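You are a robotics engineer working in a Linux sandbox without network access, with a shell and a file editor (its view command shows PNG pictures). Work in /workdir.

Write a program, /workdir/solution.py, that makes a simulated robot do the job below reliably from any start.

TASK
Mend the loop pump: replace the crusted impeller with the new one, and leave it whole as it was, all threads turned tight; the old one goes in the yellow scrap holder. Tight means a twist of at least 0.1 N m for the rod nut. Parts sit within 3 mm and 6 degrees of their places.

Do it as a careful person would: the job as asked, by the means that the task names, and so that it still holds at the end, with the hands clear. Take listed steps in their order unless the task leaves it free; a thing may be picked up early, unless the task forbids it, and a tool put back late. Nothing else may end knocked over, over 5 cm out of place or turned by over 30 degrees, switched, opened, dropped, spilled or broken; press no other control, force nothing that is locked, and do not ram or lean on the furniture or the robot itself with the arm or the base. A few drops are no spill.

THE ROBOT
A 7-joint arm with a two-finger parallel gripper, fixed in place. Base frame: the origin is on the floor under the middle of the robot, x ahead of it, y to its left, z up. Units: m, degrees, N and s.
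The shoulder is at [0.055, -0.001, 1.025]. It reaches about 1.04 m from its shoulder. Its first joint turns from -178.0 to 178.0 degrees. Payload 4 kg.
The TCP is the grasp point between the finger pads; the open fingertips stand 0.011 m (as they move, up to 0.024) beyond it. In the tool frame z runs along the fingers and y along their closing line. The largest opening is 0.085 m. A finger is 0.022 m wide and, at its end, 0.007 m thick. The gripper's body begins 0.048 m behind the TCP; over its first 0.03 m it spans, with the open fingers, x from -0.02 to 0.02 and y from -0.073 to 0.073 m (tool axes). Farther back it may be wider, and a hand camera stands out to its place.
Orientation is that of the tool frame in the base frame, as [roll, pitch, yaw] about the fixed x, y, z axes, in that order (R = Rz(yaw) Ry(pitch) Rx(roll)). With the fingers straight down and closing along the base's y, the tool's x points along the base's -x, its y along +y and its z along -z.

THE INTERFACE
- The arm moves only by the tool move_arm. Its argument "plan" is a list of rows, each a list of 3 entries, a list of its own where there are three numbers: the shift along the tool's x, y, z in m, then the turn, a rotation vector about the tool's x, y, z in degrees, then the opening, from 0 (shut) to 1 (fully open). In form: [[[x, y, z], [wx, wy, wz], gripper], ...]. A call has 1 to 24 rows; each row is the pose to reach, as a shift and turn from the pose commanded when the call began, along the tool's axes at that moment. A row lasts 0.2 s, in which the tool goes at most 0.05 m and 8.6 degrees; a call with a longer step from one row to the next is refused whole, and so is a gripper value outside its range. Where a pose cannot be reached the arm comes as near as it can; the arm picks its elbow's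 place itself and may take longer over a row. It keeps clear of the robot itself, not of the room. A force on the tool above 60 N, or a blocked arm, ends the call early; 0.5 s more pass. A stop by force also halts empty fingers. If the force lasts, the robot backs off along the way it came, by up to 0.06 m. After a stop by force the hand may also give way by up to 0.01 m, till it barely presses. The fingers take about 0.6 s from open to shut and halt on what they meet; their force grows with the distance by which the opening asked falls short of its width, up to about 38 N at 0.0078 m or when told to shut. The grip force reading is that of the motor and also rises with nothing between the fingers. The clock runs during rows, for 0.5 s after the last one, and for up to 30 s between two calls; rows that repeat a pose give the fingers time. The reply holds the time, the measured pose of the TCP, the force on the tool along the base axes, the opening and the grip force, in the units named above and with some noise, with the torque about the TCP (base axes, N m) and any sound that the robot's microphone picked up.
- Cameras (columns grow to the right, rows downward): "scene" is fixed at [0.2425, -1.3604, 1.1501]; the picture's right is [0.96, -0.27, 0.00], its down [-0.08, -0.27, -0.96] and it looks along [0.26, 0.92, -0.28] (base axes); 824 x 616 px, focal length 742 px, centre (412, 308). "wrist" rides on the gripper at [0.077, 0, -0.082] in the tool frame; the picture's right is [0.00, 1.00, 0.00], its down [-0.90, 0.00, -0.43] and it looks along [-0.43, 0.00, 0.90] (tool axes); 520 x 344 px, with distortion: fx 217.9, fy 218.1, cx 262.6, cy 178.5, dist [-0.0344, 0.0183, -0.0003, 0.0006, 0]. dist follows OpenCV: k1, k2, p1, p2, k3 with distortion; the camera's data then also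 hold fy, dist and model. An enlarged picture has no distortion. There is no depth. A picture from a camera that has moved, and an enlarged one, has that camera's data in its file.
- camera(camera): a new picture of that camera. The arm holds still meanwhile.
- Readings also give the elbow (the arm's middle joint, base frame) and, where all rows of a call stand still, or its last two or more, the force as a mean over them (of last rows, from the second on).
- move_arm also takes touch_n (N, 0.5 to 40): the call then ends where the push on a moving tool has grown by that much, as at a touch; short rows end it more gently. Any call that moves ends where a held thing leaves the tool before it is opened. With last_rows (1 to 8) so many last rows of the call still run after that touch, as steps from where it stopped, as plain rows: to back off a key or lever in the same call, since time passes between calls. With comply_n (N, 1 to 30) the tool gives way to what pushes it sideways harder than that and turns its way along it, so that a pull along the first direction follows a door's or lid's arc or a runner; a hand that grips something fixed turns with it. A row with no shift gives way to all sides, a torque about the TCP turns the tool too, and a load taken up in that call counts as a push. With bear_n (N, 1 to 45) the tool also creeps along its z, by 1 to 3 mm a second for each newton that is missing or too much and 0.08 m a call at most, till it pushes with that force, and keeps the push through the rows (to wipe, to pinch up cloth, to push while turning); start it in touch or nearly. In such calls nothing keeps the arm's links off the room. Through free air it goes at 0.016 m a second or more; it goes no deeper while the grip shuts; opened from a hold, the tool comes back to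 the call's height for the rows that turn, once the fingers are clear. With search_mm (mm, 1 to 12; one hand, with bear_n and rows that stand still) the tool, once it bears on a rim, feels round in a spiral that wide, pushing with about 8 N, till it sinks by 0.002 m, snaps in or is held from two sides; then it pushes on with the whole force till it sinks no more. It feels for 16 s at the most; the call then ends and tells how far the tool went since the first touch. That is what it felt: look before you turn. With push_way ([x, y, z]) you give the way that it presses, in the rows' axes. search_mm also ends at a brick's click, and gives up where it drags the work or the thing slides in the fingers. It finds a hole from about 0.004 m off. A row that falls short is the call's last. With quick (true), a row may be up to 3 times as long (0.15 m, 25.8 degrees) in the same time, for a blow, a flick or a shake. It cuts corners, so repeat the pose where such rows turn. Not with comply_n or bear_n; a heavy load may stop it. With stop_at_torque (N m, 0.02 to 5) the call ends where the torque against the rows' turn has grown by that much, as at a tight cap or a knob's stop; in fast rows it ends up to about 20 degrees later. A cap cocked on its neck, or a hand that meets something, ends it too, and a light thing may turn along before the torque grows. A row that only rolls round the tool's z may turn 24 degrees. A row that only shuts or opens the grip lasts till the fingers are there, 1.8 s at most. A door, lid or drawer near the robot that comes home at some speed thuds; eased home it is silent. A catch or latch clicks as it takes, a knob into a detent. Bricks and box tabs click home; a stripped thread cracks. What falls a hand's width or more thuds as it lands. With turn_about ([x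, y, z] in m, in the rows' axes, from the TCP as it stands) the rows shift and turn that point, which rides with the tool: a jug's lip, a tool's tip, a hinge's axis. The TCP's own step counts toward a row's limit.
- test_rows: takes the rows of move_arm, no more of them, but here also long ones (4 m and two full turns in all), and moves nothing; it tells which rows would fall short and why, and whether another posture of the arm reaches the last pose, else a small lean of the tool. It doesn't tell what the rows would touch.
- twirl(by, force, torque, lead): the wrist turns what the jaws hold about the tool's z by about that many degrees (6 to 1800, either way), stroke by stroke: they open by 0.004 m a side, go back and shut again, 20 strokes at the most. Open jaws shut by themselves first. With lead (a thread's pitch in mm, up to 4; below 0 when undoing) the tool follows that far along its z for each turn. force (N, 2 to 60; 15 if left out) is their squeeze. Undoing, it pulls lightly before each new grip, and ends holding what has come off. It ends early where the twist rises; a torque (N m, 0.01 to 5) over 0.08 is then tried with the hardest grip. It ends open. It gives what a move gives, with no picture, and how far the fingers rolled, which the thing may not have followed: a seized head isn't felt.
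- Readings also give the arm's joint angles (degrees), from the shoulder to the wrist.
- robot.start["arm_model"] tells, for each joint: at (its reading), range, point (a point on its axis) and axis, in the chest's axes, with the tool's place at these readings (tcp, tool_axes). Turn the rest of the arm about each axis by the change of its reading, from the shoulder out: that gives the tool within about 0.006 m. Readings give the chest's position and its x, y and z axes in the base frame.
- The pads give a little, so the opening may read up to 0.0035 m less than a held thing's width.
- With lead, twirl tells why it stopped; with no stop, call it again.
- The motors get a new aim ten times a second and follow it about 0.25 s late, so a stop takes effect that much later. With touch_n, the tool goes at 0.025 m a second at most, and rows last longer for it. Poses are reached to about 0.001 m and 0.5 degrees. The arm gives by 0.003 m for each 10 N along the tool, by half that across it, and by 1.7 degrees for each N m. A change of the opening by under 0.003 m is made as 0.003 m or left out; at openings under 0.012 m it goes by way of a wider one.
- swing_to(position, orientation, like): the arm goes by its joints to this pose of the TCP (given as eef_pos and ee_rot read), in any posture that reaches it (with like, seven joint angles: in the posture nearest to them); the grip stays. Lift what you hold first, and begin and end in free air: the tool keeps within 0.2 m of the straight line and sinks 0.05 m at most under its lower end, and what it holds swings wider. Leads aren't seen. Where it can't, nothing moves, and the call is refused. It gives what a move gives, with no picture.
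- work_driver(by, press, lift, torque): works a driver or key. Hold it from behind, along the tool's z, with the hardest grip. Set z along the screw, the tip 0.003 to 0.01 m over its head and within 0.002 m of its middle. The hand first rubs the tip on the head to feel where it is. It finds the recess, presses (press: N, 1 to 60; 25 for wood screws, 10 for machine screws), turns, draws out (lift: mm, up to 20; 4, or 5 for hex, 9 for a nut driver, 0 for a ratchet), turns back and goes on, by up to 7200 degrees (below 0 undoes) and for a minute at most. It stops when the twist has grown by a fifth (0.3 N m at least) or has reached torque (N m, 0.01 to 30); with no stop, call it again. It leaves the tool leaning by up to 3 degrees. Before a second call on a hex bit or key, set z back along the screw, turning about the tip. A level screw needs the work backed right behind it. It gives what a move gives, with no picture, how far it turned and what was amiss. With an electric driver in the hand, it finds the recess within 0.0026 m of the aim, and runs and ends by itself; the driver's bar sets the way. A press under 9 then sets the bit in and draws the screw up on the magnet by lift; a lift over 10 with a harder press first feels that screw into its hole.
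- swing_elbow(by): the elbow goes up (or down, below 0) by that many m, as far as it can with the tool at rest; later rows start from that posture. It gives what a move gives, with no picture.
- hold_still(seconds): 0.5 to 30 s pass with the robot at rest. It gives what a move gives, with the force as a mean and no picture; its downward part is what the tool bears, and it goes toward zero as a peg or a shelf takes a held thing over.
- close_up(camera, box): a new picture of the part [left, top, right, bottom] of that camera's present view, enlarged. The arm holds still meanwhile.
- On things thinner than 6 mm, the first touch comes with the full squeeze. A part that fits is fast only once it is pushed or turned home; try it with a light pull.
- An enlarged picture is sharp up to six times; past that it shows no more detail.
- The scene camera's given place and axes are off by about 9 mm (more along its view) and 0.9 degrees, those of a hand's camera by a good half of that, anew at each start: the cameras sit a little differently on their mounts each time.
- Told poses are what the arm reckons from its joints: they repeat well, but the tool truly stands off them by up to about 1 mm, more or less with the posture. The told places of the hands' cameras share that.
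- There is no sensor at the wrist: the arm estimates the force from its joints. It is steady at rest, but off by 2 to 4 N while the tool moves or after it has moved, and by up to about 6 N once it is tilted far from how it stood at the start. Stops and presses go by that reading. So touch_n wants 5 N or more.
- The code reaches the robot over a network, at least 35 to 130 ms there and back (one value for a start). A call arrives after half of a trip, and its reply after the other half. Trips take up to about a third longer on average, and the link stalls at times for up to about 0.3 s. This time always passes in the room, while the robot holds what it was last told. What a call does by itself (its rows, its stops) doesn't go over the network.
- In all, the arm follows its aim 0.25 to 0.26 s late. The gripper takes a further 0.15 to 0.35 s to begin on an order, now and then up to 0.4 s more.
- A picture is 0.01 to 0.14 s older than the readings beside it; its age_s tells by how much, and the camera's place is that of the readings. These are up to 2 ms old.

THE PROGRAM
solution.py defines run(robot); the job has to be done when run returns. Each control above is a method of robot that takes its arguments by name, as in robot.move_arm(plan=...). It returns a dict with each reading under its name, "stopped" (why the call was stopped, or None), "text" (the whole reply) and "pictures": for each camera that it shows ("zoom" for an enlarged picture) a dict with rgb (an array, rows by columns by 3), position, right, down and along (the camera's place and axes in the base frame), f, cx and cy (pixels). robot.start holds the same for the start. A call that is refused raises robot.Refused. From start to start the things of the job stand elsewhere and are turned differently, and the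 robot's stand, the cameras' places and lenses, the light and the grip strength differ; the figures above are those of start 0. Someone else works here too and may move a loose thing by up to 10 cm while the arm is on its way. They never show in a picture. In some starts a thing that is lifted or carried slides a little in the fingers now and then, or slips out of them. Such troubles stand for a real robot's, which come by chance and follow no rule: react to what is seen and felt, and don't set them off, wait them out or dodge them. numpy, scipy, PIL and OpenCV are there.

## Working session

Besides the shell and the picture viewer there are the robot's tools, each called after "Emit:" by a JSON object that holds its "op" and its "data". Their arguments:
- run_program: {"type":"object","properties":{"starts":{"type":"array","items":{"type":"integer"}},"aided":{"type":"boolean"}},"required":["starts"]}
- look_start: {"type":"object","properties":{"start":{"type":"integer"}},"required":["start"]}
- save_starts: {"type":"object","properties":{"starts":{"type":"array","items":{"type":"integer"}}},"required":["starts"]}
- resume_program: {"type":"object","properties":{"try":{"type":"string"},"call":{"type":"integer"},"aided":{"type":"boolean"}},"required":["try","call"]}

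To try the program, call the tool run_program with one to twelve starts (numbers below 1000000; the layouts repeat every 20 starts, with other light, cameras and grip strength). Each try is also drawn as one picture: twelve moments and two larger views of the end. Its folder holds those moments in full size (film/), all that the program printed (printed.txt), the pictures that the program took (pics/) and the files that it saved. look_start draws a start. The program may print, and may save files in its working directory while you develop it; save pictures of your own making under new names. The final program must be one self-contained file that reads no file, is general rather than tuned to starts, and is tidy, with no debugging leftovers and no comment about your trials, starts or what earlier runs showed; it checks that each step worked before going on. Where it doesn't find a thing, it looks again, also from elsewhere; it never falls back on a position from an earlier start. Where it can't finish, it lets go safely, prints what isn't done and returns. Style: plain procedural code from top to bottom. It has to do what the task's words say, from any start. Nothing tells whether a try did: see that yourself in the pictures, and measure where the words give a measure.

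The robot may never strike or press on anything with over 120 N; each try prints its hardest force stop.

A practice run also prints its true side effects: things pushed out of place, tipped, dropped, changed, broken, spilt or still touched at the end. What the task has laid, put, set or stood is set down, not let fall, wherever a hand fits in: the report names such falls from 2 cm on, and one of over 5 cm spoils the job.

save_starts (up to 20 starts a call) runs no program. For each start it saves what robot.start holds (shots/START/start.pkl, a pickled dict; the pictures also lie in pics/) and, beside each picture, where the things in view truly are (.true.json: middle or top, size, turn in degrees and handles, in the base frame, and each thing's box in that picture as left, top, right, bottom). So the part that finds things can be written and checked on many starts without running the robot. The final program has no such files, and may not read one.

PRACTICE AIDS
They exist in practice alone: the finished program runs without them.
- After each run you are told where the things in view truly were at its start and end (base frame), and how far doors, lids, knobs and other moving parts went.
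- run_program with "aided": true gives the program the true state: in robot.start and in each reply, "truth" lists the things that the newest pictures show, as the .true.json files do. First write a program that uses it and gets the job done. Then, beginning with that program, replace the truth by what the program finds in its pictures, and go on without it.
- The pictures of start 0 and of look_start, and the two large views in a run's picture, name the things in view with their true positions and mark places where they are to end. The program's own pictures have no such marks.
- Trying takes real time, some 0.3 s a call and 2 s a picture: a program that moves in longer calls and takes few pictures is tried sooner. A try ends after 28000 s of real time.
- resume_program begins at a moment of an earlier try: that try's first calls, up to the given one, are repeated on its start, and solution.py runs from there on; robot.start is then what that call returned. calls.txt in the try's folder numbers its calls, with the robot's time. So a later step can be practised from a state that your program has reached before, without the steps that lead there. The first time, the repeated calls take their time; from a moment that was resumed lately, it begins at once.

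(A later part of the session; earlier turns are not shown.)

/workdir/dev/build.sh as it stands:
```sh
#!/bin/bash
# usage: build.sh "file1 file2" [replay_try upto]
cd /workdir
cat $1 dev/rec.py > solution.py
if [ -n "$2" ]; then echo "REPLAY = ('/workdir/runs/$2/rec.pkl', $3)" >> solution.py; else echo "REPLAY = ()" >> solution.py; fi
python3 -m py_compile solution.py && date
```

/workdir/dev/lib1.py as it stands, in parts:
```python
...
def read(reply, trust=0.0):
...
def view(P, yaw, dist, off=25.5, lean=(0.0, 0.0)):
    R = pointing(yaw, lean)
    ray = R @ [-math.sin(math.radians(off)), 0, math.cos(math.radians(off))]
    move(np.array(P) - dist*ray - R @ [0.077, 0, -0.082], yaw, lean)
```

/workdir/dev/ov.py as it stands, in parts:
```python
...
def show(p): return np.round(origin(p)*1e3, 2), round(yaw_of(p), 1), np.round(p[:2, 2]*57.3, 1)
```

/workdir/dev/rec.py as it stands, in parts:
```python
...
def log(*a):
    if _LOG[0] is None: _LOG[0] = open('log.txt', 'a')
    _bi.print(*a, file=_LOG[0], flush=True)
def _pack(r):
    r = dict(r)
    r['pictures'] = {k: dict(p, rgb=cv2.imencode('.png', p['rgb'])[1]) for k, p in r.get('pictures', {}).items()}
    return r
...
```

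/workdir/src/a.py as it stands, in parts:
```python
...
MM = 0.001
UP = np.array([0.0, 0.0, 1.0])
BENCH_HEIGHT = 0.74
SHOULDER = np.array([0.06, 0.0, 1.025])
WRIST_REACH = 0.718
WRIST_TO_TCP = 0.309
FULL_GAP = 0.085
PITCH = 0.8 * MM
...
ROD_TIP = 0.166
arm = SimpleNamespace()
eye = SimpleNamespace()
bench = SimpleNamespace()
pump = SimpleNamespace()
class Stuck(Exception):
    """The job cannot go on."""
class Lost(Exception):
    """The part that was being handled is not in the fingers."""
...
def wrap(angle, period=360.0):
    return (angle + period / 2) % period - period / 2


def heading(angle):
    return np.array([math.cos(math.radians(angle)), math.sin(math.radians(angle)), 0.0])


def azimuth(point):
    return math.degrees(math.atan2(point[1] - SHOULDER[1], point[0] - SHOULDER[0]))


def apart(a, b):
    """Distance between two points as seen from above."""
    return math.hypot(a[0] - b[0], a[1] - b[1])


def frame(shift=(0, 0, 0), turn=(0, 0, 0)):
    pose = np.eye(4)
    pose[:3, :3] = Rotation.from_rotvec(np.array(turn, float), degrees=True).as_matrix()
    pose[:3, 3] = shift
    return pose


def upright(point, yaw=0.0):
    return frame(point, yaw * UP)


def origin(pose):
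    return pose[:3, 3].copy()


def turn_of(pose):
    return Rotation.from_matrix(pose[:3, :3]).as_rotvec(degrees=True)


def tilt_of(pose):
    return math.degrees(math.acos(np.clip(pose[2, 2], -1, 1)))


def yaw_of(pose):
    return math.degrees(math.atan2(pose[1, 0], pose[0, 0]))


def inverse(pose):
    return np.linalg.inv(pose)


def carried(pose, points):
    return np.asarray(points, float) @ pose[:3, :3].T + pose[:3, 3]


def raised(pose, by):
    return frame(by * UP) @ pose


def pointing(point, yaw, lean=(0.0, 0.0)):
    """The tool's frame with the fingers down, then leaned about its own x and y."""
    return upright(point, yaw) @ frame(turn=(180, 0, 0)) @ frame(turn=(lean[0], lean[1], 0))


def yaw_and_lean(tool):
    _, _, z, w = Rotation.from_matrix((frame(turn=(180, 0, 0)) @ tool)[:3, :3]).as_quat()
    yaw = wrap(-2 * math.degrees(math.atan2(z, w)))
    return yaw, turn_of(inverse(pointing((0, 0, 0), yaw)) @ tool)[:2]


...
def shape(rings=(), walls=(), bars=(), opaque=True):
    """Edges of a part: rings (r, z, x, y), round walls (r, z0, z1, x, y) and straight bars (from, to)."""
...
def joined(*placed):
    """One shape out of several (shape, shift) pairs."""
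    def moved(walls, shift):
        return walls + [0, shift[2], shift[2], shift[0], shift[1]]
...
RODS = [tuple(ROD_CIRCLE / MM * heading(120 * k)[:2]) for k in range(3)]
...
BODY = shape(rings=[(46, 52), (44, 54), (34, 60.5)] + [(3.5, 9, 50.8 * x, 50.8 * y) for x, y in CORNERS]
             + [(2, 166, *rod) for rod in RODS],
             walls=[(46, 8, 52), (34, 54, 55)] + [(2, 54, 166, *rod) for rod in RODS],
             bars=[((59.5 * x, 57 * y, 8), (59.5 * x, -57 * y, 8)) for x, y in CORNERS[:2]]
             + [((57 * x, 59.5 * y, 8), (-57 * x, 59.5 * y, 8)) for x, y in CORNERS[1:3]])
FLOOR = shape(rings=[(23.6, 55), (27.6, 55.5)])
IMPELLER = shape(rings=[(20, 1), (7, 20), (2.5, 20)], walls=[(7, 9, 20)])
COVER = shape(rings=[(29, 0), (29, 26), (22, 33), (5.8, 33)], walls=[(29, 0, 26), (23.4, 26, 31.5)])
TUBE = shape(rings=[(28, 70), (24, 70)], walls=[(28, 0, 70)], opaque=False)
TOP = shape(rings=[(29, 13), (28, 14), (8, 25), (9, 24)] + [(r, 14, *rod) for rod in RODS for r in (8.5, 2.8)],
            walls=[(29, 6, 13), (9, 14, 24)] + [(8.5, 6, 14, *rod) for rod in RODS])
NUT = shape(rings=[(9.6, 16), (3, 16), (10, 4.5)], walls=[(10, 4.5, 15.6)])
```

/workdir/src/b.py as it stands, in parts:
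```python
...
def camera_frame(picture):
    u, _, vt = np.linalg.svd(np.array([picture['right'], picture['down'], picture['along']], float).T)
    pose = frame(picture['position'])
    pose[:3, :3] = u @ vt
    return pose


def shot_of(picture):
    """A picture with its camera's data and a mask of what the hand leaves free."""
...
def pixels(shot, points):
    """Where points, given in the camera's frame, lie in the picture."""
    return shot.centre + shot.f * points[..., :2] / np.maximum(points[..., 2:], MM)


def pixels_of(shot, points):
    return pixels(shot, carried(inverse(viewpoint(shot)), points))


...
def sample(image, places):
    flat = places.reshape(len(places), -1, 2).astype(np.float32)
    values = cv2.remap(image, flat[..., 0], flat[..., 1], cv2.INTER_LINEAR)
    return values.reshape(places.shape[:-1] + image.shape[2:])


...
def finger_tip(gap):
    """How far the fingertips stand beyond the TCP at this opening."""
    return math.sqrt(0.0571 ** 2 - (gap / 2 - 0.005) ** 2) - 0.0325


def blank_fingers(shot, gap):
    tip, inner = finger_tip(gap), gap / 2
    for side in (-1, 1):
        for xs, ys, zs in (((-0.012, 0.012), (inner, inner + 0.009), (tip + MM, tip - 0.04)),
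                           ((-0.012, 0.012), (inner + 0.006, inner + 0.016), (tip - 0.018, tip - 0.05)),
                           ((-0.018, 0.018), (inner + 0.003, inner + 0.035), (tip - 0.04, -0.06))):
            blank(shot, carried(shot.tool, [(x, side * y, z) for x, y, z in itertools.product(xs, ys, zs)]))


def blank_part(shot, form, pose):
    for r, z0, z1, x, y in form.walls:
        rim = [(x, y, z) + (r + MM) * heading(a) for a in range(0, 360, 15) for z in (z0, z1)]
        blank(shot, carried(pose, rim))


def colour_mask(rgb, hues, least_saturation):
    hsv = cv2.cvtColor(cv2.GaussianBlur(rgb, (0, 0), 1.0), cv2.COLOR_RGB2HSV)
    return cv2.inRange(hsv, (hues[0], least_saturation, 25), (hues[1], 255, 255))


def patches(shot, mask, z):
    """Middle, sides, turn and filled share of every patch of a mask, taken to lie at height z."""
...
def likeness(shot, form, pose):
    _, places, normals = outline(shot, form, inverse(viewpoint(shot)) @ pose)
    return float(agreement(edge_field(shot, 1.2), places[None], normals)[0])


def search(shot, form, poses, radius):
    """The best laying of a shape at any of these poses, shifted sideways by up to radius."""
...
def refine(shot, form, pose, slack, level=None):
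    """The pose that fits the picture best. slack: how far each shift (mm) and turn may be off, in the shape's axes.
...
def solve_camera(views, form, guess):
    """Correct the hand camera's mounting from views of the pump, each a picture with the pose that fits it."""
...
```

```bash
cd /workdir/src
python3 - <<'E'
s = open('a.py').read()
s = s.replace("IMPELLER = shape(rings=[(20, 1), (7, 20), (2.5, 20)], walls=[(7, 9, 20)])", "IMPELLER = shape(rings=[(20, 0), (20, 3), (6.9, 20), (2.45, 20)], walls=[(20, 0, 3), (7, 9, 20)])")
s = s.replace("NUT = shape(rings=[(9.6, 16), (3, 16), (10, 4.5)], walls=[(10, 4.5, 15.6)])", "NUT = shape(rings=[(9.6, 16), (3.2, 16), (10, 5.5)], walls=[(10, 5.5, 15.6)])\nHOLDER = shape(bars=[((45 * x, 34, 22), (45 * x, -34, 22)) for x in (-1, 1)] + [((39, 40 * y, 22), (-39, 40 * y, 22)) for y in (-1, 1)])" if False else "NUT = shape(rings=[(9.6, 16), (3.2, 16), (10, 5.5)], walls=[(10, 5.5, 15.6)])")
open('a.py', 'w').write(s)
s = open('b.py').read()
s = s.replace("(((-0.012, 0.012), (inner, inner + 0.009), (tip + MM, tip - 0.04)),", "(((-0.011, 0.011), (inner, inner + 0.009), (tip - MM, tip - 0.04)),")
open('b.py', 'w').write(s)
E
cat > c.py <<'E'

# ---------------------------------------------------------------------------------------------- moving the arm

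def note(reply):
    arm.tool = frame(reply['eef_pos'])
    arm.tool[:3, :3] = Rotation.from_euler('xyz', reply['ee_rot'], degrees=True).as_matrix()
    arm.force, arm.twist = np.array(reply['force']), reply['moment'][2]
    arm.gap, arm.wrist = reply['finger_gap'], reply['joint angles'][6]


def start_from(reply):
    note(reply)
    arm.aim, arm.arrivals = arm.tool, 0


def send(poses, gap=None, free=True, **options):
    """Run the tool through the poses and tell whether it got to the last one.

    The rows count from the commanded pose, which is not told: arm.aim follows it, helped by each arrival in free air.
    """
    arm.opening = arm.opening if gap is None else gap
    rows = [inverse(arm.aim) @ pose for pose in poses]
    reply = arm.robot.move_arm(plan=[[origin(row).tolist(), turn_of(row).tolist(), arm.opening / FULL_GAP] for row in rows],
                               **options)
    note(reply)
    miss = inverse(poses[-1]) @ arm.tool
    arrived = not reply['stopped'] and np.linalg.norm(origin(miss)) < 0.008
    if not arrived:
        start_from(reply)
    elif free:
        arm.arrivals += 1
        trust = max(1 / arm.arrivals, 0.1)
        arm.aim = poses[-1] @ frame(trust * origin(miss), trust * turn_of(miss))
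    else:
        arm.aim = poses[-1]
    if arm.held and ('left the tool' in str(reply['stopped']) or arm.gap < 0.5 * arm.held.width):
        raise Lost(arm.held.name)
    return arrived


def follow(poses, **options):
    return all(send(poses[i:i + 20], **options) for i in range(0, len(poses), 20))


def jaws(gap):
    send([arm.aim], gap, free=False)


def wrist_angle(yaw, point):
    return wrap(yaw - azimuth(point))


def go(goal, step=0.04, **options):
    """Move straight to a pose, rolling the way that keeps the wrist within its range."""
    (yaw, lean), (goal_yaw, goal_lean) = yaw_and_lean(arm.aim), yaw_and_lean(goal)
    here, there = origin(arm.aim), origin(goal)
    wound = arm.wrist + wrap(wrist_angle(yaw, here) - arm.wrist)
    roll = wrist_angle(goal_yaw, there) - wound + azimuth(there) - azimuth(here)
    count = max(1, math.ceil(np.linalg.norm(there - here) / step), math.ceil((abs(roll) + np.linalg.norm(goal_lean - lean)) / 8))
    return follow([pointing(here + s * (there - here), yaw + s * roll, lean + s * (goal_lean - lean))
                   for s in np.arange(1, count + 1) / count], **options)


def feel(goal, force=6, step=0.004):
    """Move slowly to a pose and tell whether something was met on the way."""
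    return not go(goal, step, free=False, touch_n=force)


def spin(point, by, rise=0.0, step=8.2, **options):
    """Turn the tool about the upright line through a point, anticlockwise as seen from above."""
    count = math.ceil(abs(by) / step)
    return follow([upright(point + s * rise * UP, s * by) @ frame(-point) @ arm.aim for s in np.arange(1, count + 1) / count],
                  free=False, **options)


def in_reach(tool, spare=0.0):
    return np.linalg.norm(carried(tool, (0, 0, -WRIST_TO_TCP)) - SHOULDER) < WRIST_REACH - spare


def leaned_into_reach(tool):
    """The same pose, with the fingers leaned outward as far as the arm needs to get there."""
    point = origin(tool)
    for lean in range(0, 50):
        leaned = frame(point, lean * heading(azimuth(point) - 90)) @ frame(-point) @ tool
        if in_reach(leaned):
            break
    return leaned


def travel(goal, gap=None):
    """Move to a pose over the top of everything on the bench."""
    hanging = 0.035 if arm.held is None else max(0.03, np.linalg.norm(origin(arm.held.grip))) + 0.012
    clear = bench.z + 0.175 + hanging
    legs = [(raised(goal, max(0.0, clear - goal[2, 3])), gap)]
    if arm.aim[2, 3] < clear - 0.004:
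        legs.insert(0, (raised(arm.aim, clear - arm.aim[2, 3]), None))
    if goal[2, 3] < clear:
        legs.append((goal, gap))
    for pose, opening in legs:
        if not go(leaned_into_reach(pose), gap=opening):
            raise Stuck('the arm was held up on its way')


def viewing(point, yaw, distance, lean=(0.0, 0.0)):
    """The tool pose that has a point in the middle of the hand camera's picture."""
    tool = pointing((0, 0, 0), yaw, lean)
    return frame(point - carried(tool @ eye.mount, (0, 0, distance))) @ tool


def snap(points=None, margin=0.008):
    """An enlarged picture from the hand camera that takes in the points, or its whole view."""
    size, box = eye.size, [0, 0, *eye.size]
    if points is not None:
        seen = carried(inverse(arm.tool @ eye.mount @ eye.fix), points)
        places = np.clip(pixels(eye, seen), 0, size)
        half = np.ptp(places, axis=0) / 2 + margin * eye.f / max(seen[:, 2].min(), 0.05)
        half = size * np.clip((half / size).max(), 1 / 11, 0.5)
        middle = np.clip((places.min(0) + places.max(0)) / 2, half, size - half)
        box = [*(middle - half), *(middle + half)]
    shot = shot_of(arm.robot.close_up(camera='wrist', box=[int(round(v)) for v in box])['pictures']['zoom'])
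    blank_fingers(shot, arm.gap)
    return shot

E
cat > d.py <<'E'

# ---------------------------------------------------------------------------------------------- the parts

def new_part(name, form, seat, **sizes):
    """seat: its foot in the pump's frame; width: across the jaws; grip_z: the TCP over its foot; entry: how far it slides on."""
    part = SimpleNamespace(name=name, form=form, seat=np.array(seat, float) * MM, on_pump=True, pose=None, grip=None,
                           grip_yaw=None, keyed=form is TOP)
    vars(part).update({key: size * MM for key, size in sizes.items()})
    return part


def list_parts():
    impeller = dict(radius=20, height=20, width=14, opening=27, grip_z=34.5, ahead=4, entry=14)
    pump.old = new_part('crusted impeller', IMPELLER, (0, 0, 55), **impeller)
    pump.new = new_part('new impeller', IMPELLER, (0, 0, 55), **impeller)
    pump.cover = new_part('pump cover', COVER, (0, 0, 55),
                          radius=29, height=33, width=58, opening=68, grip_z=35, ahead=4, entry=6)
    pump.tube = new_part('reservoir tube', TUBE, (0, 0, 81),
                         radius=28, height=70, width=56, opening=68, grip_z=70, ahead=2, entry=7)
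    pump.top = new_part('reservoir top', TOP, (0, 0, 145),
                        radius=49, height=25, width=18, opening=31, grip_z=40, ahead=0, entry=15)
    pump.nuts = [new_part('rod nut', NUT, (*rod, 159), radius=10, height=16, width=20, opening=31, grip_z=27, ahead=0, entry=7)
                 for rod in RODS]
    pump.parts = [pump.old, pump.new, pump.cover, pump.tube, pump.top, *pump.nuts]
    pump.new.on_pump = False


def pump_shape():
    placed = [(BODY, np.zeros(3))] + [(part.form, part.seat) for part in pump.parts if part.on_pump]
    return joined(*placed, *([] if pump.cover.on_pump else [(FLOOR, np.zeros(3))]))


def seat_of(part):
    return pump.pose @ frame(part.seat)


def turned(pose, angles):
    return [pose @ frame(turn=angle * UP) for angle in angles]


def fit_standing(shot, form, poses, radius, keyed=False, level=None):
    """Pose and likeness of a shape that stands upright near one of the poses."""
    pose = refine(shot, form, search(shot, form, poses, radius), np.array([3, 3, 0, 0, 0, 3 * keyed]), level)
    return pose, likeness(shot, form, pose)


def around(point, radius):
    return np.array([point + radius * heading(angle) for angle in range(0, 360, 45)])


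# ---------------------------------------------------------------------------------------------- the survey

GREEN, BLUE, YELLOW = (55, 90), (97, 122), (15, 34)


def mat_in(shot):
    """The largest green patch within reach, or None."""
    green = [patch for patch in patches(shot, colour_mask(shot.rgb, GREEN, 60) * shot.free, bench.z)
             if apart(patch.middle, SHOULDER) < 0.95 and patch.sides.min() > 0.15]
    return max(green, key=lambda patch: patch.sides.prod() * patch.fill, default=None)


def find_pump(shot):
    """Try the pump's shape on each blue patch of its top's size."""
    best = (None, 0.5)
    for patch in patches(shot, colour_mask(shot.rgb, BLUE, 90), bench.z + 0.159):
        if 0.04 < patch.sides.min() and patch.sides.max() < 0.11 and apart(patch.middle, SHOULDER) < 0.8:
            close = snap(around(patch.middle, 0.06), 0.02)
            top, score = fit_standing(close, joined((TOP, np.zeros(3)), *[(NUT, nut.seat - 0.145 * UP) for nut in pump.nuts]),
                                      turned(upright(patch.middle - 0.014 * UP), range(0, 120, 5)), 0.015, True)
            log('  pump?', patch.middle.round(3), patch.sides.round(3), round(score, 2))
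            if score > best[1]:
                best = (raised(top, -0.145), score)
    return best[0]


def find_spare(shot):
    """Try the impeller's shape on each blue patch of the tray's size."""
    best = (None, 0.5)
    for patch in patches(shot, colour_mask(shot.rgb, BLUE, 60), bench.z + 0.01):
        if 0.08 < patch.sides.min() and patch.sides.max() < 0.15 and patch.fill > 0.7 and apart(patch.middle, SHOULDER) < 1.05:
            found = fit_standing(snap(around(patch.middle, 0.065)), IMPELLER, [upright(patch.middle - 0.006 * UP)], 0.055)
            log('  spare?', patch.middle.round(3), patch.sides.round(3), round(found[1], 2))
            best = max(best, found, key=lambda pair: pair[1])
    return best[0]


def find_holder(shot):
    """The middle of the yellow patch that is a rectangle of the holder's size."""
    yellow = [patch for patch in patches(shot, colour_mask(shot.rgb, YELLOW, 110), bench.z + 0.02)
              if 0.07 < patch.sides.min() and patch.sides.max() < 0.115 and patch.fill > 0.85 and apart(patch.middle, SHOULDER) < 0.9]
    return max(yellow, key=lambda patch: patch.fill).middle if yellow else None


def map_bench(shot):
    """Note where the mat is bare, where cloth lies and where the leaflet rises behind the mat."""
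    cell = 0.005
    grid = np.stack(np.meshgrid(np.arange(0.1, 1.0, cell), np.arange(-1.0, 1.0, cell), [bench.z], indexing='ij'), -1)[:, :, 0]
    places = pixels_of(shot, grid)
    green = (sample(colour_mask(shot.rgb, GREEN, 50), places) > 127).astype(np.uint8)
    _, labels, stats, _ = cv2.connectedComponentsWithStats(cv2.morphologyEx(green, cv2.MORPH_CLOSE, np.ones((3, 3))))
    mat = (labels == 1 + stats[1:, cv2.CC_STAT_AREA].argmax()).astype(np.uint8)
    room = cv2.distanceTransform(mat, cv2.DIST_L2, 5) * cell
    bench.spots = np.dstack([grid, room])[::3, ::3][room[::3, ::3] > 0.02]
    hull = cv2.convexHull(grid[mat > 0][:, :2].astype(np.float32))[:, 0].astype(float)
    bench.middle = np.append((hull.min(0) + hull.max(0)) / 2, bench.z)
    sides = [(a, b) for a, b in zip(hull, np.roll(hull, 1, axis=0)) if min(a[0], b[0]) > bench.middle[0]]
    a, b = max(sides, key=lambda side: abs(side[0][1] - side[1][1]))
    bench.back = np.polyfit([a[1], b[1]], [a[0], b[0]], 1)
    yellow = sample(colour_mask(shot.rgb, YELLOW, 110), pixels_of(shot, grid + 0.03 * UP)) > 127
    bench.cloth = [(x, y, 0.015, 0.06) for x, y, _ in grid[::4, ::4][yellow[::4, ::4] & (mat[::4, ::4] == 0)]
                   if apart((x, y), pump.pose[:2, 3]) > 0.16]
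    log('  bench', bench.middle.round(3), bench.back.round(3), len(bench.spots), len(bench.cloth))


def survey():
    """Find the pump, the new impeller and the scrap holder, from more places if need be. Gives the pictures to measure in."""
    mat = mat_in(shot_of(arm.robot.start['pictures']['scene']))
    middle = mat.middle if mat else 0.6 * heading(azimuth(origin(arm.tool)) / 2) + bench.z * UP
    first = leaned_into_reach(viewing(middle - (0.06, 0, 0), 0, 0.5, (0, 25)))
    toward = azimuth(origin(first))
    start_from(arm.robot.swing_to(position=origin(first).tolist(), like=[toward, 30, 0, 60, 0, 86, -toward],
                                  orientation=Rotation.from_matrix(first[:3, :3]).as_euler('xyz', degrees=True).tolist()))
    overview = holder_view = pump.pose = None
    for shift in ((0, 0), (0, 0.15), (0, -0.15), (-0.1, 0), (0.05, 0.3), (-0.05, -0.3), (0, 0.6)):
        if any(shift):
            go(leaned_into_reach(frame((*shift, 0)) @ first))
        shot = snap()
        if overview is None and mat_in(shot):
            overview = shot
        if holder_view is None and find_holder(shot) is not None:
            holder_view = shot
        if pump.pose is None:
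            pump.pose = find_pump(shot)
        if pump.new.pose is None:
            pump.new.pose = find_spare(shot)
        if not any(found is None for found in (overview, holder_view, pump.pose, pump.new.pose)):
            return overview, holder_view
    raise Stuck('the mat, the pump, the new impeller and the scrap holder were not all found')


def calibrate():
    """Look at the pump from all round, to learn how the hand camera truly sits and where the pump stands."""
    form, views, toward = pump_shape(), [], azimuth(origin(pump.pose))
    for roll, distance, lean in ((0, 0.24, 12), (155, 0.17, 0), (95, 0.17, 0), (45, 0.17, 20), (0, 0.17, 0),
                                 (-45, 0.17, -12), (-95, 0.17, 0), (-155, 0.17, 0)):
        middle = carried(pump.pose, 0.17 * UP)
        travel(viewing(middle, toward + roll, distance, (0, lean)))
        shot = snap(around(middle, 0.05), 0.012 if views else 0.03)
        if views:
            pose = search(shot, form, turned(pump.pose, (-2, 0, 2)), 0.015)
        else:
            pose = search(shot, form, turned(pump.pose, [120 * k + d for k in range(3) for d in (-4, 0, 4)]), 0.025)
        pose = refine(shot, form, pose, np.array([5, 5, 5, 1, 1, 2]), 0.16)
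        log('  view', show(pose), round(likeness(shot, form, pose), 2))
        if likeness(shot, form, pose) > 0.6:
            pump.pose = pump.pose if views else upright((*pose[:2, 3], bench.z), yaw_of(pose))
            views.append((shot, pose))
    if len(views) < 7:
        return False
    solve_camera(views, form, pump.pose)
    bench.z = pump.pose[2, 3]
    log('  calibrated', show(eye.fix), turn_of(eye.fix).round(2), show(pump.pose))
    log('     ', [tuple((origin(inverse(pump.pose) @ refine(s, form, pump.pose, np.array([2, 2, 0, 0, 0, 2.]), 0.16))[:2]*1e3).round(2).tolist()) for s, _ in views])
    return True


# ---------------------------------------------------------------------------------------------- room for the hand

def hand_balls(gap):
    """The hand as balls (x, y, z, radius) in the tool's frame."""
    tip, inner = finger_tip(gap), gap / 2
    balls = [(0, 0, z, 0.046) for z in (-0.1, -0.14, -0.18, -0.22, -0.26, -0.3)] + [(0.072, 0, -0.1, 0.028), (0, 0, -0.07, 0.03)]
    for side in (-1, 1):
        balls += [(0, side * (inner + 0.002), tip - 0.012, 0.011), (0, side * (inner + 0.008), tip - 0.032, 0.015),
                  (0, side * (inner + 0.02), -0.035, 0.02), (0, side * 0.05, -0.065, 0.024), (0.072, side * 0.03, -0.1, 0.028)]
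    return np.array(balls)


def obstacles(but):
    """What stands on the bench, as upright cylinders (x, y, radius, height)."""
    standing = [(*pump.pose[:2, 3], radius, height) for radius, height in ((0.085, 0.012), (0.075, 0.045), (0.052, 0.176))]
    standing += [(*part.pose[:2, 3], part.radius, part.height) for part in pump.parts
                 if part is not but and not part.on_pump and part.pose is not None]
    return np.array(standing + bench.cloth)


def clearance(tool, part, standing):
    """The least room between the hand, on its way down to a pose, and what stands there or the leaflet."""
    balls = hand_balls(part.opening)
    middles, radii = carried(tool, balls[:, :3]), balls[:, 3]
    heights = middles[:, 2] - bench.z
    beside = np.linalg.norm(middles[:, None, :2] - standing[:, :2], axis=2) - standing[:, 2]
    room = np.hypot(np.maximum(beside, 0), np.maximum(heights[:, None] - standing[:, 3], 0)).min(1)
    behind = np.polyval(bench.back, middles[:, 1]) + 0.3 * heights - middles[:, 0]
    return (np.minimum(room, np.where(heights < 0.3, behind, 1)) - radii).min()


def gripping(part, point, yaw, lean=0.0):
    """The tool pose that grips a part standing at a point. A leaning hand grips with the low corner of its pads."""
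    tip, share = finger_tip(part.width), min(lean / 30, 1)
    pinch = (part.ahead * (1 - share) - 0.008 * share, arm.middle, tip)
    height = part.grip_z - tip + (0.011 - 0.008 * share) * math.sin(math.radians(lean))
    return pointing(point + height * UP, yaw, (0, lean)) @ frame(np.negative(pinch))


def choose_grip(part):
    """Yaw and lean with which the hand gets at a part on the bench: upright if it can be."""
    point, standing = origin(part.pose), obstacles(part)
    toward = azimuth(point)
    usual = toward if part.grip_yaw is None else part.grip_yaw
    ways = [(usual + turn, 0) for turn in sorted(range(-180, 180, 15), key=abs) if abs(wrist_angle(usual + turn, point)) < 150]
    ways += [(toward + turn, lean) for lean in range(10, 60, 3) for turn in (0, -12, 12, -24, 24)]
    ways = [(clearance(gripping(part, point, *way), part, standing), way) for way in ways
            if in_reach(gripping(part, point, *way), 0.004)]
    if not ways:
        raise Stuck(f'the {part.name} is out of reach')
    return max(ways, key=lambda pair: min(pair[0], 0.008))[1]


def choose_spot(part):
    """The pose in which to set the held part down on the mat: near by, with room round it and for the hand."""
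    standing, now = obstacles(part), arm.aim @ part.grip
    loose = standing[:len(standing) - len(bench.cloth)]
    options = []
    for x, y, _, room in bench.spots:
        spacing = (np.linalg.norm(loose[:, :2] - (x, y), axis=1) - loose[:, 2]).min() - part.radius
        if room > part.radius + 0.012 and spacing > 0.02 and 0.33 < apart((x, y), SHOULDER) < 0.67:
            cost = apart((x, y), origin(now)) + 6 * max(0, 0.04 - spacing) + 2 * max(0, part.radius + 0.05 - room)
            options.append((cost, x, y))
    for _, x, y in sorted(options):
        point = np.array([x, y, bench.z])
        for turn in sorted(range(-180, 180, 20), key=abs):
            pose = upright(point, yaw_of(now) + turn)
            tool = pose @ inverse(part.grip)
            yaw, lean = yaw_and_lean(tool)
            if abs(wrist_angle(yaw, point)) < (130 if np.linalg.norm(lean) < 15 else 45) and in_reach(tool, 0.01) \
                    and clearance(tool, part, standing) > 0.015:
                return pose
    raise Stuck(f'there is no room on the mat for the {part.name}')

E
cat > e.py <<'E'

# ---------------------------------------------------------------------------------------------- looking before each step

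def look_at_pump(post, level):
    """Measure the pump from the pose post(), which depends on where the pump stands; follow it if it has been moved."""
    for _ in range(4):
        travel(post())
        form = pump_shape()
        shot = snap(np.concatenate([around(carried(pump.pose, z * UP), 0.05) for z in (0.05, ROD_TIP)]))
        if arm.held:
            blank_part(shot, arm.held.form, shot.tool @ arm.held.grip)
        pose, score = fit_standing(shot, form, turned(pump.pose, (-6, -3, 0, 3, 6)), 0.012, True, level)
        log('  pump', show(pose), round(score, 2))
        if score > 0.5:
            moved, pump.pose = apart(origin(pose), origin(pump.pose)), pose
            if moved < 0.008:
                return
        else:
            seek_pump()
    raise Stuck('the pump was not found again')


def seek_pump():
    middle = carried(pump.pose, 0.1 * UP)
    travel(viewing(middle, azimuth(middle), 0.36, (0, 15)))
    shot = snap(around(middle, 0.17))
    pose, score = fit_standing(shot, pump_shape(), turned(pump.pose, range(-45, 46, 5)), 0.12, True)
    log('  seek pump', show(pose), round(score, 2))
    if score > 0.45:
        pump.pose = pose


def look_at_part(part):
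    """Measure a part on the bench from over it, following it if it has been moved. Gives the yaw and lean to grip it with."""
    for _ in range(5):
        way = choose_grip(part)
        tool = gripping(part, origin(part.pose), *way)
        travel(raised(tool, 0.02) @ frame((0, 0, -0.035)), part.opening + 0.012)
        shot = snap(carried(part.pose, part.form.points), 0.02)
        pose, score = fit_standing(shot, part.form, turned(part.pose, (-8, -4, 0, 4, 8) if part.keyed else (0,)), 0.02, part.keyed)
        log('  part', part.name, way, show(pose), round(score, 2))
        if score > 0.5:
            moved, part.pose = apart(origin(pose), origin(part.pose)), pose
            if moved < 0.012:
                return way
        else:
            seek_part(part)
    raise Stuck(f'the {part.name} was not found')


def seek_part(part):
    middle = origin(part.pose)
    travel(viewing(middle, azimuth(middle), 0.33, (0, 25)), FULL_GAP)
    shot = snap(around(middle, 0.15))
    for other in pump.parts:
        if other is not part and not other.on_pump and other.pose is not None:
            blank_part(shot, other.form, other.pose)
    blank_part(shot, pump_shape(), pump.pose)
    pose, score = fit_standing(shot, part.form, turned(part.pose, range(-60, 60, 5) if part.keyed else (0,)), 0.13, part.keyed)
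    log('  seek part', show(pose), round(score, 2))
    if score > 0.4:
        part.pose = pose


def look_in_hand():
    """Measure how the held part sits in the fingers."""
    part = arm.held
    shot = snap(carried(arm.tool @ part.grip, part.form.points))
    expected = shot.tool @ part.grip
    pose = search(shot, part.form, turned(expected, (-3, 0, 3) if part.keyed else (0,)), 0.005)
    pose = refine(shot, part.form, pose, np.array([3, 3, 0, 0, 0, 3 * part.keyed]))
    loose = refine(shot, part.form, pose, np.array([3, 3, 2, 2, 2, 3 * part.keyed]))
    log('  in hand', part.name, 'was', (origin(part.grip)*1e3).round(2), 'fixed', (origin(inverse(shot.tool) @ pose)*1e3).round(2), round(likeness(shot, part.form, pose), 2), 'loose', (origin(inverse(shot.tool) @ loose)*1e3).round(2), (shot.tool[:3, :3].T @ (loose[:3, 2] - pose[:3, 2])*57.3).round(1)[:2], round(likeness(shot, part.form, loose), 2))
    if likeness(shot, part.form, loose) > likeness(shot, part.form, pose) + 0.08:
        pose = loose
    part.grip = inverse(shot.tool) @ pose
    arm.middles.append(carried(part.grip, (part.grip_z - 0.02) * UP)[1])
    arm.middle = float(np.median(arm.middles))


# ---------------------------------------------------------------------------------------------- taking and setting down

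def grasp(part, pose):
    """Shut the jaws on a part that stands in this pose."""
    jaws(0.0)
    if not -0.004 < arm.gap - part.width < 0.003:
        jaws(part.opening)
        raise Lost(part.name)
    part.grip = inverse(arm.tool) @ pose
    part.grip[1, 3] = arm.middle
    arm.held = part


def release():
    part, arm.held = arm.held, None
    part.pose = arm.tool @ part.grip
    part.pose = upright(origin(part.pose), yaw_of(part.pose))
    part.grip_yaw = yaw_and_lean(arm.tool)[0]
    jaws(part.opening)


def between_rods():
    """The tool's yaw that puts the camera between two rods and winds the wrist least."""
    return min((yaw_of(pump.pose) + 60 + 120 * k for k in range(3)), key=lambda yaw: abs(wrist_angle(yaw, origin(pump.pose))))


def over_pump(part, yaw):
    """The pose over a seated part in which the fingers clear the pump."""
    tool = gripping(part, origin(seat_of(part)), yaw)
    return raised(tool, bench.z + 0.225 - tool[2, 3])


def take_off_pump(part):
    look_at_pump(lambda: over_pump(part, between_rods()), part.seat[2] + part.height)
    tool = gripping(part, origin(seat_of(part)), between_rods())
    go(raised(tool, bench.z + 0.195 - tool[2, 3]), gap=part.opening)
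    if feel(tool):
        log('  met something', (arm.tool[2, 3] - tool[2, 3])*1e3)
    grasp(part, seat_of(part))
    part.on_pump = False
    feel(raised(arm.aim, part.entry + 0.003), 10)
    go(raised(arm.aim, bench.z + ROD_TIP + 0.012 - (arm.aim @ part.grip)[2, 3]), 0.015)
    look_in_hand()


def take_off_bench(part):
    way = look_at_part(part)
    tool = gripping(part, origin(part.pose), *way)
    go(raised(tool, part.height + 0.026 - part.grip_z), gap=part.opening)
    if feel(tool):
        log('  met something', (arm.tool[2, 3] - tool[2, 3])*1e3)
    grasp(part, part.pose)
    go(leaned_into_reach(raised(arm.aim, 0.02)), 0.01)
    look_in_hand()
    return way[1]


def set_down(pose):
    """Lower the held part until it stands in this pose, and let go."""
    part = arm.held
    travel(raised(pose, 0.03) @ inverse(part.grip))
    look_in_hand()
    go(leaned_into_reach(raised(pose, 0.006) @ inverse(part.grip)), 0.012)
    touched = feel(leaned_into_reach(raised(pose, -0.008) @ inverse(part.grip)), 5, 0.002)
    log('  down', touched, ((arm.tool @ part.grip)[2, 3] - pose[2, 3])*1e3)
    release()
    part.pose[2, 3] = pose[2, 3]
    go(leaned_into_reach(raised(arm.aim, part.height + 0.035 - part.grip_z)), 0.015)


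def park():
    set_down(choose_spot(arm.held))


def scrap():
    """Set the held part down in the middle of the scrap holder."""
    part, standing = arm.held, obstacles(arm.held)
    poses = [pose for pose in turned(upright(bench.holder), range(0, 360, 15))
             if abs(wrist_angle(yaw_and_lean(pose @ inverse(part.grip))[0], bench.holder)) < 150]
    set_down(max(poses, key=lambda pose: clearance(raised(pose, 0.06) @ inverse(part.grip), part, standing)))


# ---------------------------------------------------------------------------------------------- fitting parts

def line_up(pose, heights):
    """Bring the held part down to these heights over a pose, steering out what the arm falls short by."""
    grip = arm.held.grip
    go(raised(pose, heights[0]) @ inverse(grip), 0.015)
    for height in heights[1:]:
        error = inverse(pose) @ arm.tool @ grip
        log('    off', (origin(error)*1e3).round(2), turn_of(error).round(2))
        send([raised(pose, height) @ inverse(arm.tool @ grip) @ arm.aim], free=False)
    error = inverse(pose) @ arm.tool @ grip
    log('    off', (origin(error)*1e3).round(2), turn_of(error).round(2))


def insert(part, yaw, rest=0.0):
    """Slide the held part onto its seat, down to rest over it."""
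    def seat(lift=0.0):
        pose = raised(seat_of(part), lift)
        if not part.keyed:
            pose = pose @ frame(turn=(yaw() - yaw_and_lean(pose @ inverse(part.grip))[0]) * UP)
        return pose
    for attempt in range(5):
        look_at_pump(lambda: seat(ROD_TIP + 0.028 - part.seat[2]) @ inverse(part.grip), min(part.seat[2] + part.entry, ROD_TIP))
        look_in_hand()
        if part.seat[2] < 0.14:
            go(seat(ROD_TIP + 0.005 - part.seat[2]) @ inverse(part.grip))
            if feel(seat(part.entry + 0.016) @ inverse(part.grip)):
                log('  met something', show(arm.tool @ part.grip))
        line_up(seat(), part.entry + np.array([0.012, 0.009, 0.006, 0.003]))
        touched = feel(raised(arm.aim, rest - part.entry - 0.009), 5, 0.0015)
        height = (arm.tool @ part.grip)[2, 3] - seat_of(part)[2, 3]
        log('  inserted', part.name, touched, round(height*1e3, 2), arm.force)
        if height < rest + 0.0013:
            return
        go(raised(arm.aim, part.entry + 0.004 - height), 0.003, free=False)
    raise Stuck(f'the {part.name} does not go onto its seat')


def install(part):
    while take_off_bench(part):
        park()
    insert(part, between_rods)
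    release()
    part.on_pump = True
    go(raised(arm.aim, bench.z + 0.2 - arm.aim[2, 3]), 0.015)


# ---------------------------------------------------------------------------------------------- the nuts

STROKE = 320
THREAD = 0.005


def grip_nut(nut, wrist, rise):
    """With the open jaws round a nut that stands rise over its seat: wind the wrist, centre on the nut and shut."""
    point = origin(nut.pose)
    spin(point, wrist - (arm.wrist + wrap(wrist_angle(yaw_of(arm.aim), point) - arm.wrist)))
    point[2] = seat_of(nut)[2, 3] + rise
    shot = snap(carried(upright(point), NUT.points))
    pose, score = fit_standing(shot, NUT, [upright(point)], 0.005)
    loose = refine(shot, NUT, pose, np.array([3, 3, 2, 0, 0, 0]))
    log('  nut', show(pose)[0], round(score, 2), 'rise', round(rise*1e3, 2), 'seen', round((loose[2, 3] - seat_of(nut)[2, 3])*1e3, 2), 'moved', ((origin(pose) - point)*1e3).round(2)[:2])
    if score < 0.45:
        raise Lost(nut.name)
    nut.pose = pose
    go(gripping(nut, origin(pose), yaw_of(arm.aim)))
    grasp(nut, pose)


def comes_away():
    """Pull lightly on the held nut and tell whether it follows; if not, ease off again."""
    before, force = arm.tool[2, 3], arm.force[2]
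    send([raised(arm.aim, 0.0025)], free=False)
    log('  pull', round((arm.tool[2, 3] - before)*1e3, 2), round(arm.force[2] - force, 1))
    if arm.tool[2, 3] - before > 0.0016 and force - arm.force[2] < 3.5:
        return True
    send([raised(arm.aim, -0.0025)], free=False)
    return False


def come_round_nut(nut, wrist, rise):
    def yaw():
        return azimuth(origin(seat_of(nut))) + wrist
    jaws(nut.opening)
    look_at_pump(lambda: over_pump(nut, yaw()), ROD_TIP)
    nut.pose = raised(seat_of(nut), rise)
    tool = gripping(nut, origin(nut.pose), yaw())
    go(raised(tool, 0.018))
    if feel(tool):
        log('  met something', (arm.tool[2, 3] - tool[2, 3])*1e3)


def undo(nut):
    come_round_nut(nut, -STROKE / 2, 0.0)
    lead = PITCH * STROKE / 360
    for stroke in range(14):
        grip_nut(nut, -STROKE / 2, min(stroke * lead, THREAD))
        spin(origin(nut.pose), STROKE, lead)
        if (stroke + 1) * lead > 0.7 * THREAD and comes_away():
            nut.on_pump = False
            go(raised(arm.aim, 0.015), 0.005)
            return
        arm.held = None
        jaws(nut.opening)
    raise Stuck('a rod nut does not come off')


def do_up(nut):
    while take_off_bench(nut):
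        park()
    insert(nut, lambda: azimuth(origin(seat_of(nut))) + STROKE / 2, THREAD)
    nut.pose = arm.tool @ nut.grip
    nut.on_pump = True
    lead, rise = PITCH * STROKE / 360, THREAD
    for stroke in range(12):
        if stroke:
            grip_nut(nut, STROKE / 2, max(rise, 0))
        else:
            send([raised(arm.aim, -0.0008)], free=False)
        free = spin(origin(nut.pose), -STROKE, -lead, stop_at_torque=0.25)
        rise -= lead
        log('  stroke', stroke, free, arm.twist)
        if stroke == 1:
            comes_away()
        if not free and rise < 0.0015:
            break
        arm.held = None
        jaws(nut.opening)
    arm.held = None
    jaws(nut.opening)
    go(raised(arm.aim, 0.02), 0.01)


# ---------------------------------------------------------------------------------------------- the job

def prepare(robot):
    arm.robot, arm.opening, arm.held, arm.middle, arm.middles = robot, FULL_GAP, None, 0.0, []
    start_from(robot.start)
    picture = robot.start['pictures']['wrist']
    eye.mount, eye.fix = inverse(arm.tool) @ camera_frame(picture), np.eye(4)
    eye.f, eye.centre, eye.size = picture['f'], np.array([picture['cx'], picture['cy']]), np.array(picture['rgb'].shape[1::-1])
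    bench.z = BENCH_HEIGHT
    list_parts()


def shift_pump(point):
    """Lift the assembled pump a little by its knob and set it down at a point."""
    top = pump.top
    look_at_pump(lambda: over_pump(top, between_rods()), ROD_TIP)
    tool = gripping(top, origin(seat_of(top)), between_rods())
    go(leaned_into_reach(raised(tool, 0.015)), gap=top.opening)
    feel(tool)
    grasp(top, seat_of(top))
    shift = np.append(point[:2] - pump.pose[:2, 3], 0)
    go(raised(arm.aim, 0.008), 0.002, free=False)
    go(frame(shift) @ arm.aim, 0.004, free=False)
    go(raised(arm.aim, -0.008), 0.002, free=False)
    arm.held = None
    jaws(top.opening)
    pump.pose = frame(shift) @ pump.pose
    go(leaned_into_reach(raised(arm.aim, 0.02)), 0.01)


def run(robot):
    prepare(robot)
    overview, holder_view = survey()
    calibrate()
    map_bench(overview)
    bench.holder = find_holder(holder_view) - 0.016 * UP
    log('  holder', bench.holder.round(4))
    pump.new.pose[2, 3] = bench.z + 0.004
    take_off_bench(pump.new)
    park()
    home = origin(pump.pose)
    too_far = max(apart(origin(seat_of(nut)), SHOULDER) for nut in pump.nuts) - 0.672
    if too_far > 0:
        shift_pump(home - too_far * heading(azimuth(home)))
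    for nut in pump.nuts:
        undo(nut)
        park()
    for part in (pump.top, pump.tube, pump.cover):
        take_off_pump(part)
        park()
    take_off_pump(pump.old)
    scrap()
    for part in (pump.new, pump.cover, pump.tube, pump.top):
        install(part)
    for nut in pump.nuts[::-1]:
        do_up(nut)
    if too_far > 0:
        shift_pump(home)
    look_at_pump(lambda: over_pump(pump.top, between_rods()), ROD_TIP)
E
cd /workdir; python3 - <<'E'
s = open('dev/rec.py').read()
s = s.replace("def _pack(r):", "def show(p): return (origin(p)*1e3).round(2), round(yaw_of(p), 1), round(tilt_of(p), 1)\nnp.set_printoptions(suppress=True)\ndef _pack(r):")
open('dev/rec.py','w').write(s)
E
cat > dev/mk.sh <<'E'
#!/bin/bash
cd /workdir; bash dev/build.sh "src/a.py src/b.py src/c.py src/d.py src/e.py $EXTRA" $1 $2
E
cat > dev/x1.py <<'E'

def run(robot):
    prepare(robot)
    overview, holder_view = survey()
    calibrate()
    map_bench(overview)
    bench.holder = find_holder(holder_view) - 0.016 * UP
    log('  holder', bench.holder.round(4))
    pump.new.pose[2, 3] = bench.z + 0.004
    take_off_bench(pump.new)
    park()
    home = origin(pump.pose)
    too_far = max(apart(origin(seat_of(nut)), SHOULDER) for nut in pump.nuts) - 0.672
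    if too_far > 0:
        shift_pump(home - too_far * heading(azimuth(home)))
    look_at_pump(lambda: over_pump(pump.top, between_rods()), ROD_TIP)
E
EXTRA=dev/x1.py bash dev/mk.sh
```

```text
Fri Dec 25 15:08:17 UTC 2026
```

Emit:
{"op": "run_program", "data": {"starts": [7,9,14], "aided": true}}

```text
start 7: the program ran to its end; ended at 67 s after 45 calls; force stops 0; side effects: none; picture: runs/010_start7/film.png
truly, at the start (base frame, m): loop pump middle [0.413, -0.276, 0.823], turned -138.0 degrees; new impeller middle [0.465, -0.6, 0.754], turned -78.0 degrees; pump cover middle [0.415, -0.278, 0.811], turned -138.0 degrees; reservoir tube middle [0.415, -0.278, 0.856], turned -138.0 degrees; reservoir top middle [0.421, -0.286, 0.897], turned -138.0 degrees; rod nut middle [0.441, -0.308, 0.907], turned -138.0 degrees; rod nut middle [0.427, -0.24, 0.907], turned -138.0 degrees; rod nut middle [0.375, -0.287, 0.907], turned -138.0 degrees; yellow scrap holder top [0.585, -0.08, 0.744], turned -90.0 degrees; drip towel middle [0.37, -0.027, 0.76], its own corners [[0.311, 0.001, 0.741], [0.344, -0.113, 0.741], [0.413, -0.121, 0.741], [0.466, 0.088, 0.742]], 29% lying open
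truly, at the end (base frame, m): loop pump middle [0.413, -0.276, 0.823], turned -138.0 degrees; new impeller middle [0.433, -0.505, 0.75], turned -78.0 degrees; pump cover middle [0.415, -0.278, 0.811], turned -138.0 degrees; reservoir tube middle [0.415, -0.278, 0.856], turned -138.0 degrees; reservoir top middle [0.421, -0.286, 0.897], turned -138.0 degrees; rod nut middle [0.441, -0.308, 0.907], turned -138.0 degrees; rod nut middle [0.427, -0.24, 0.907], turned -138.0 degrees; rod nut middle [0.375, -0.287, 0.907], turned -138.0 degrees; yellow scrap holder top [0.585, -0.08, 0.744], turned -90.0 degrees; drip towel middle [0.37, -0.027, 0.76], its own corners [[0.311, 0.001, 0.741], [0.344, -0.113, 0.741], [0.413, -0.121, 0.741], [0.466, 0.088, 0.742]], 29% lying open; leaflet middle [0.804, -0.29, 0.873], turned -98.0 degrees; blue spares tray middle [0.487, -0.614, 0.746], turned -78.0 degrees

start 9: the program crashed; ended at 39 s after 24 calls; force stops 0; side effects: none; picture: runs/010_start9/film.png
truly, at the start (base frame, m): loop pump middle [0.515, -0.451, 0.823], turned -61.0 degrees; new impeller middle [0.533, -0.799, 0.754], turned -60.0 degrees; pump cover middle [0.518, -0.45, 0.811], turned -61.0 degrees; reservoir tube middle [0.518, -0.45, 0.856], turned -61.0 degrees; reservoir top middle [0.526, -0.445, 0.897], turned -61.0 degrees; rod nut middle [0.553, -0.43, 0.907], turned -61.0 degrees; rod nut middle [0.483, -0.429, 0.907], turned -61.0 degrees; rod nut middle [0.517, -0.49, 0.907], turned -61.0 degrees; yellow scrap holder top [0.635, -0.23, 0.744], turned -90.0 degrees
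truly, at the end (base frame, m): loop pump middle [0.515, -0.451, 0.823], turned -61.0 degrees; new impeller middle [0.533, -0.799, 0.754], turned -60.0 degrees; pump cover middle [0.518, -0.45, 0.811], turned -61.0 degrees; reservoir tube middle [0.518, -0.45, 0.856], turned -61.0 degrees; reservoir top middle [0.526, -0.445, 0.897], turned -61.0 degrees; rod nut middle [0.553, -0.43, 0.907], turned -61.0 degrees; rod nut middle [0.483, -0.429, 0.907], turned -61.0 degrees; rod nut middle [0.517, -0.49, 0.907], turned -61.0 degrees; yellow scrap holder top [0.635, -0.23, 0.744], turned -90.0 degrees; leaflet middle [0.815, -0.443, 0.873], turned -99.0 degrees; drip towel middle [0.42, -0.177, 0.76], its own corners [[0.361, -0.149, 0.741], [0.394, -0.263, 0.741], [0.463, -0.271, 0.741], [0.516, -0.062, 0.742]], 29% lying open; blue spares tray middle [0.557, -0.805, 0.746], turned -60.0 degrees
Traceback (most recent call last):
  File "solution.py", line 1182, in run
    try: _run(Rec(robot, *REPLAY))
         ~~~~^^^^^^^^^^^^^^^^^^^^^
  File "solution.py", line 1113, in run
    take_off_bench(pump.new)
    ~~~~~~~~~~~~~~^^^^^^^^^^
  File "solution.py", line 876, in take_off_bench
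    way = look_at_part(part)
  File "solution.py", line 787, in look_at_part
    travel(raised(tool, 0.02) @ frame((0, 0, -0.035)), part.opening + 0.012)
    ~~~~~~^^^^^^^^^^^^^^^^^^^^^^^^^^^^^^^^^^^^^^^^^^^^^^^^^^^^^^^^^^^^^^^^^^
  File "solution.py", line 486, in travel
    raise Stuck('the arm was held up on its way')
<run_path>.Stuck: the arm was held up on its way

start 14: the program crashed; ended at 40 s after 24 calls; force stops 0; side effects: none; picture: runs/010_start14/film.png
truly, at the start (base frame, m): loop pump middle [0.527, -0.481, 0.823], turned -110.0 degrees; new impeller middle [0.415, -0.697, 0.754], turned -71.0 degrees; pump cover middle [0.53, -0.482, 0.811], turned -110.0 degrees; reservoir tube middle [0.53, -0.482, 0.856], turned -110.0 degrees; reservoir top middle [0.539, -0.485, 0.897], turned -110.0 degrees; rod nut middle [0.568, -0.495, 0.907], turned -110.0 degrees; rod nut middle [0.523, -0.442, 0.907], turned -110.0 degrees; rod nut middle [0.499, -0.508, 0.907], turned -110.0 degrees; yellow scrap holder top [0.585, -0.18, 0.744], turned -90.0 degrees
truly, at the end (base frame, m): loop pump middle [0.527, -0.481, 0.823], turned -110.0 degrees; new impeller middle [0.415, -0.697, 0.754], turned -71.0 degrees; pump cover middle [0.53, -0.482, 0.811], turned -110.0 degrees; reservoir tube middle [0.53, -0.482, 0.856], turned -110.0 degrees; reservoir top middle [0.539, -0.485, 0.897], turned -110.0 degrees; rod nut middle [0.568, -0.495, 0.907], turned -110.0 degrees; rod nut middle [0.523, -0.442, 0.907], turned -110.0 degrees; rod nut middle [0.499, -0.508, 0.907], turned -110.0 degrees; yellow scrap holder top [0.585, -0.18, 0.744], turned -90.0 degrees; blue spares tray middle [0.438, -0.708, 0.746], turned -71.0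 degrees; leaflet middle [0.805, -0.345, 0.873], turned -105.0 degrees
Traceback (most recent call last):
  File "solution.py", line 1182, in run
    try: _run(Rec(robot, *REPLAY))
         ~~~~^^^^^^^^^^^^^^^^^^^^^
  File "solution.py", line 1113, in run
    take_off_bench(pump.new)
    ~~~~~~~~~~~~~~^^^^^^^^^^
  File "solution.py", line 876, in take_off_bench
    way = look_at_part(part)
  File "solution.py", line 787, in look_at_part
    travel(raised(tool, 0.02) @ frame((0, 0, -0.035)), part.opening + 0.012)
    ~~~~~~^^^^^^^^^^^^^^^^^^^^^^^^^^^^^^^^^^^^^^^^^^^^^^^^^^^^^^^^^^^^^^^^^^
  File "solution.py", line 486, in travel
    raise Stuck('the arm was held up on its way')
<run_path>.Stuck: the arm was held up on its way
```

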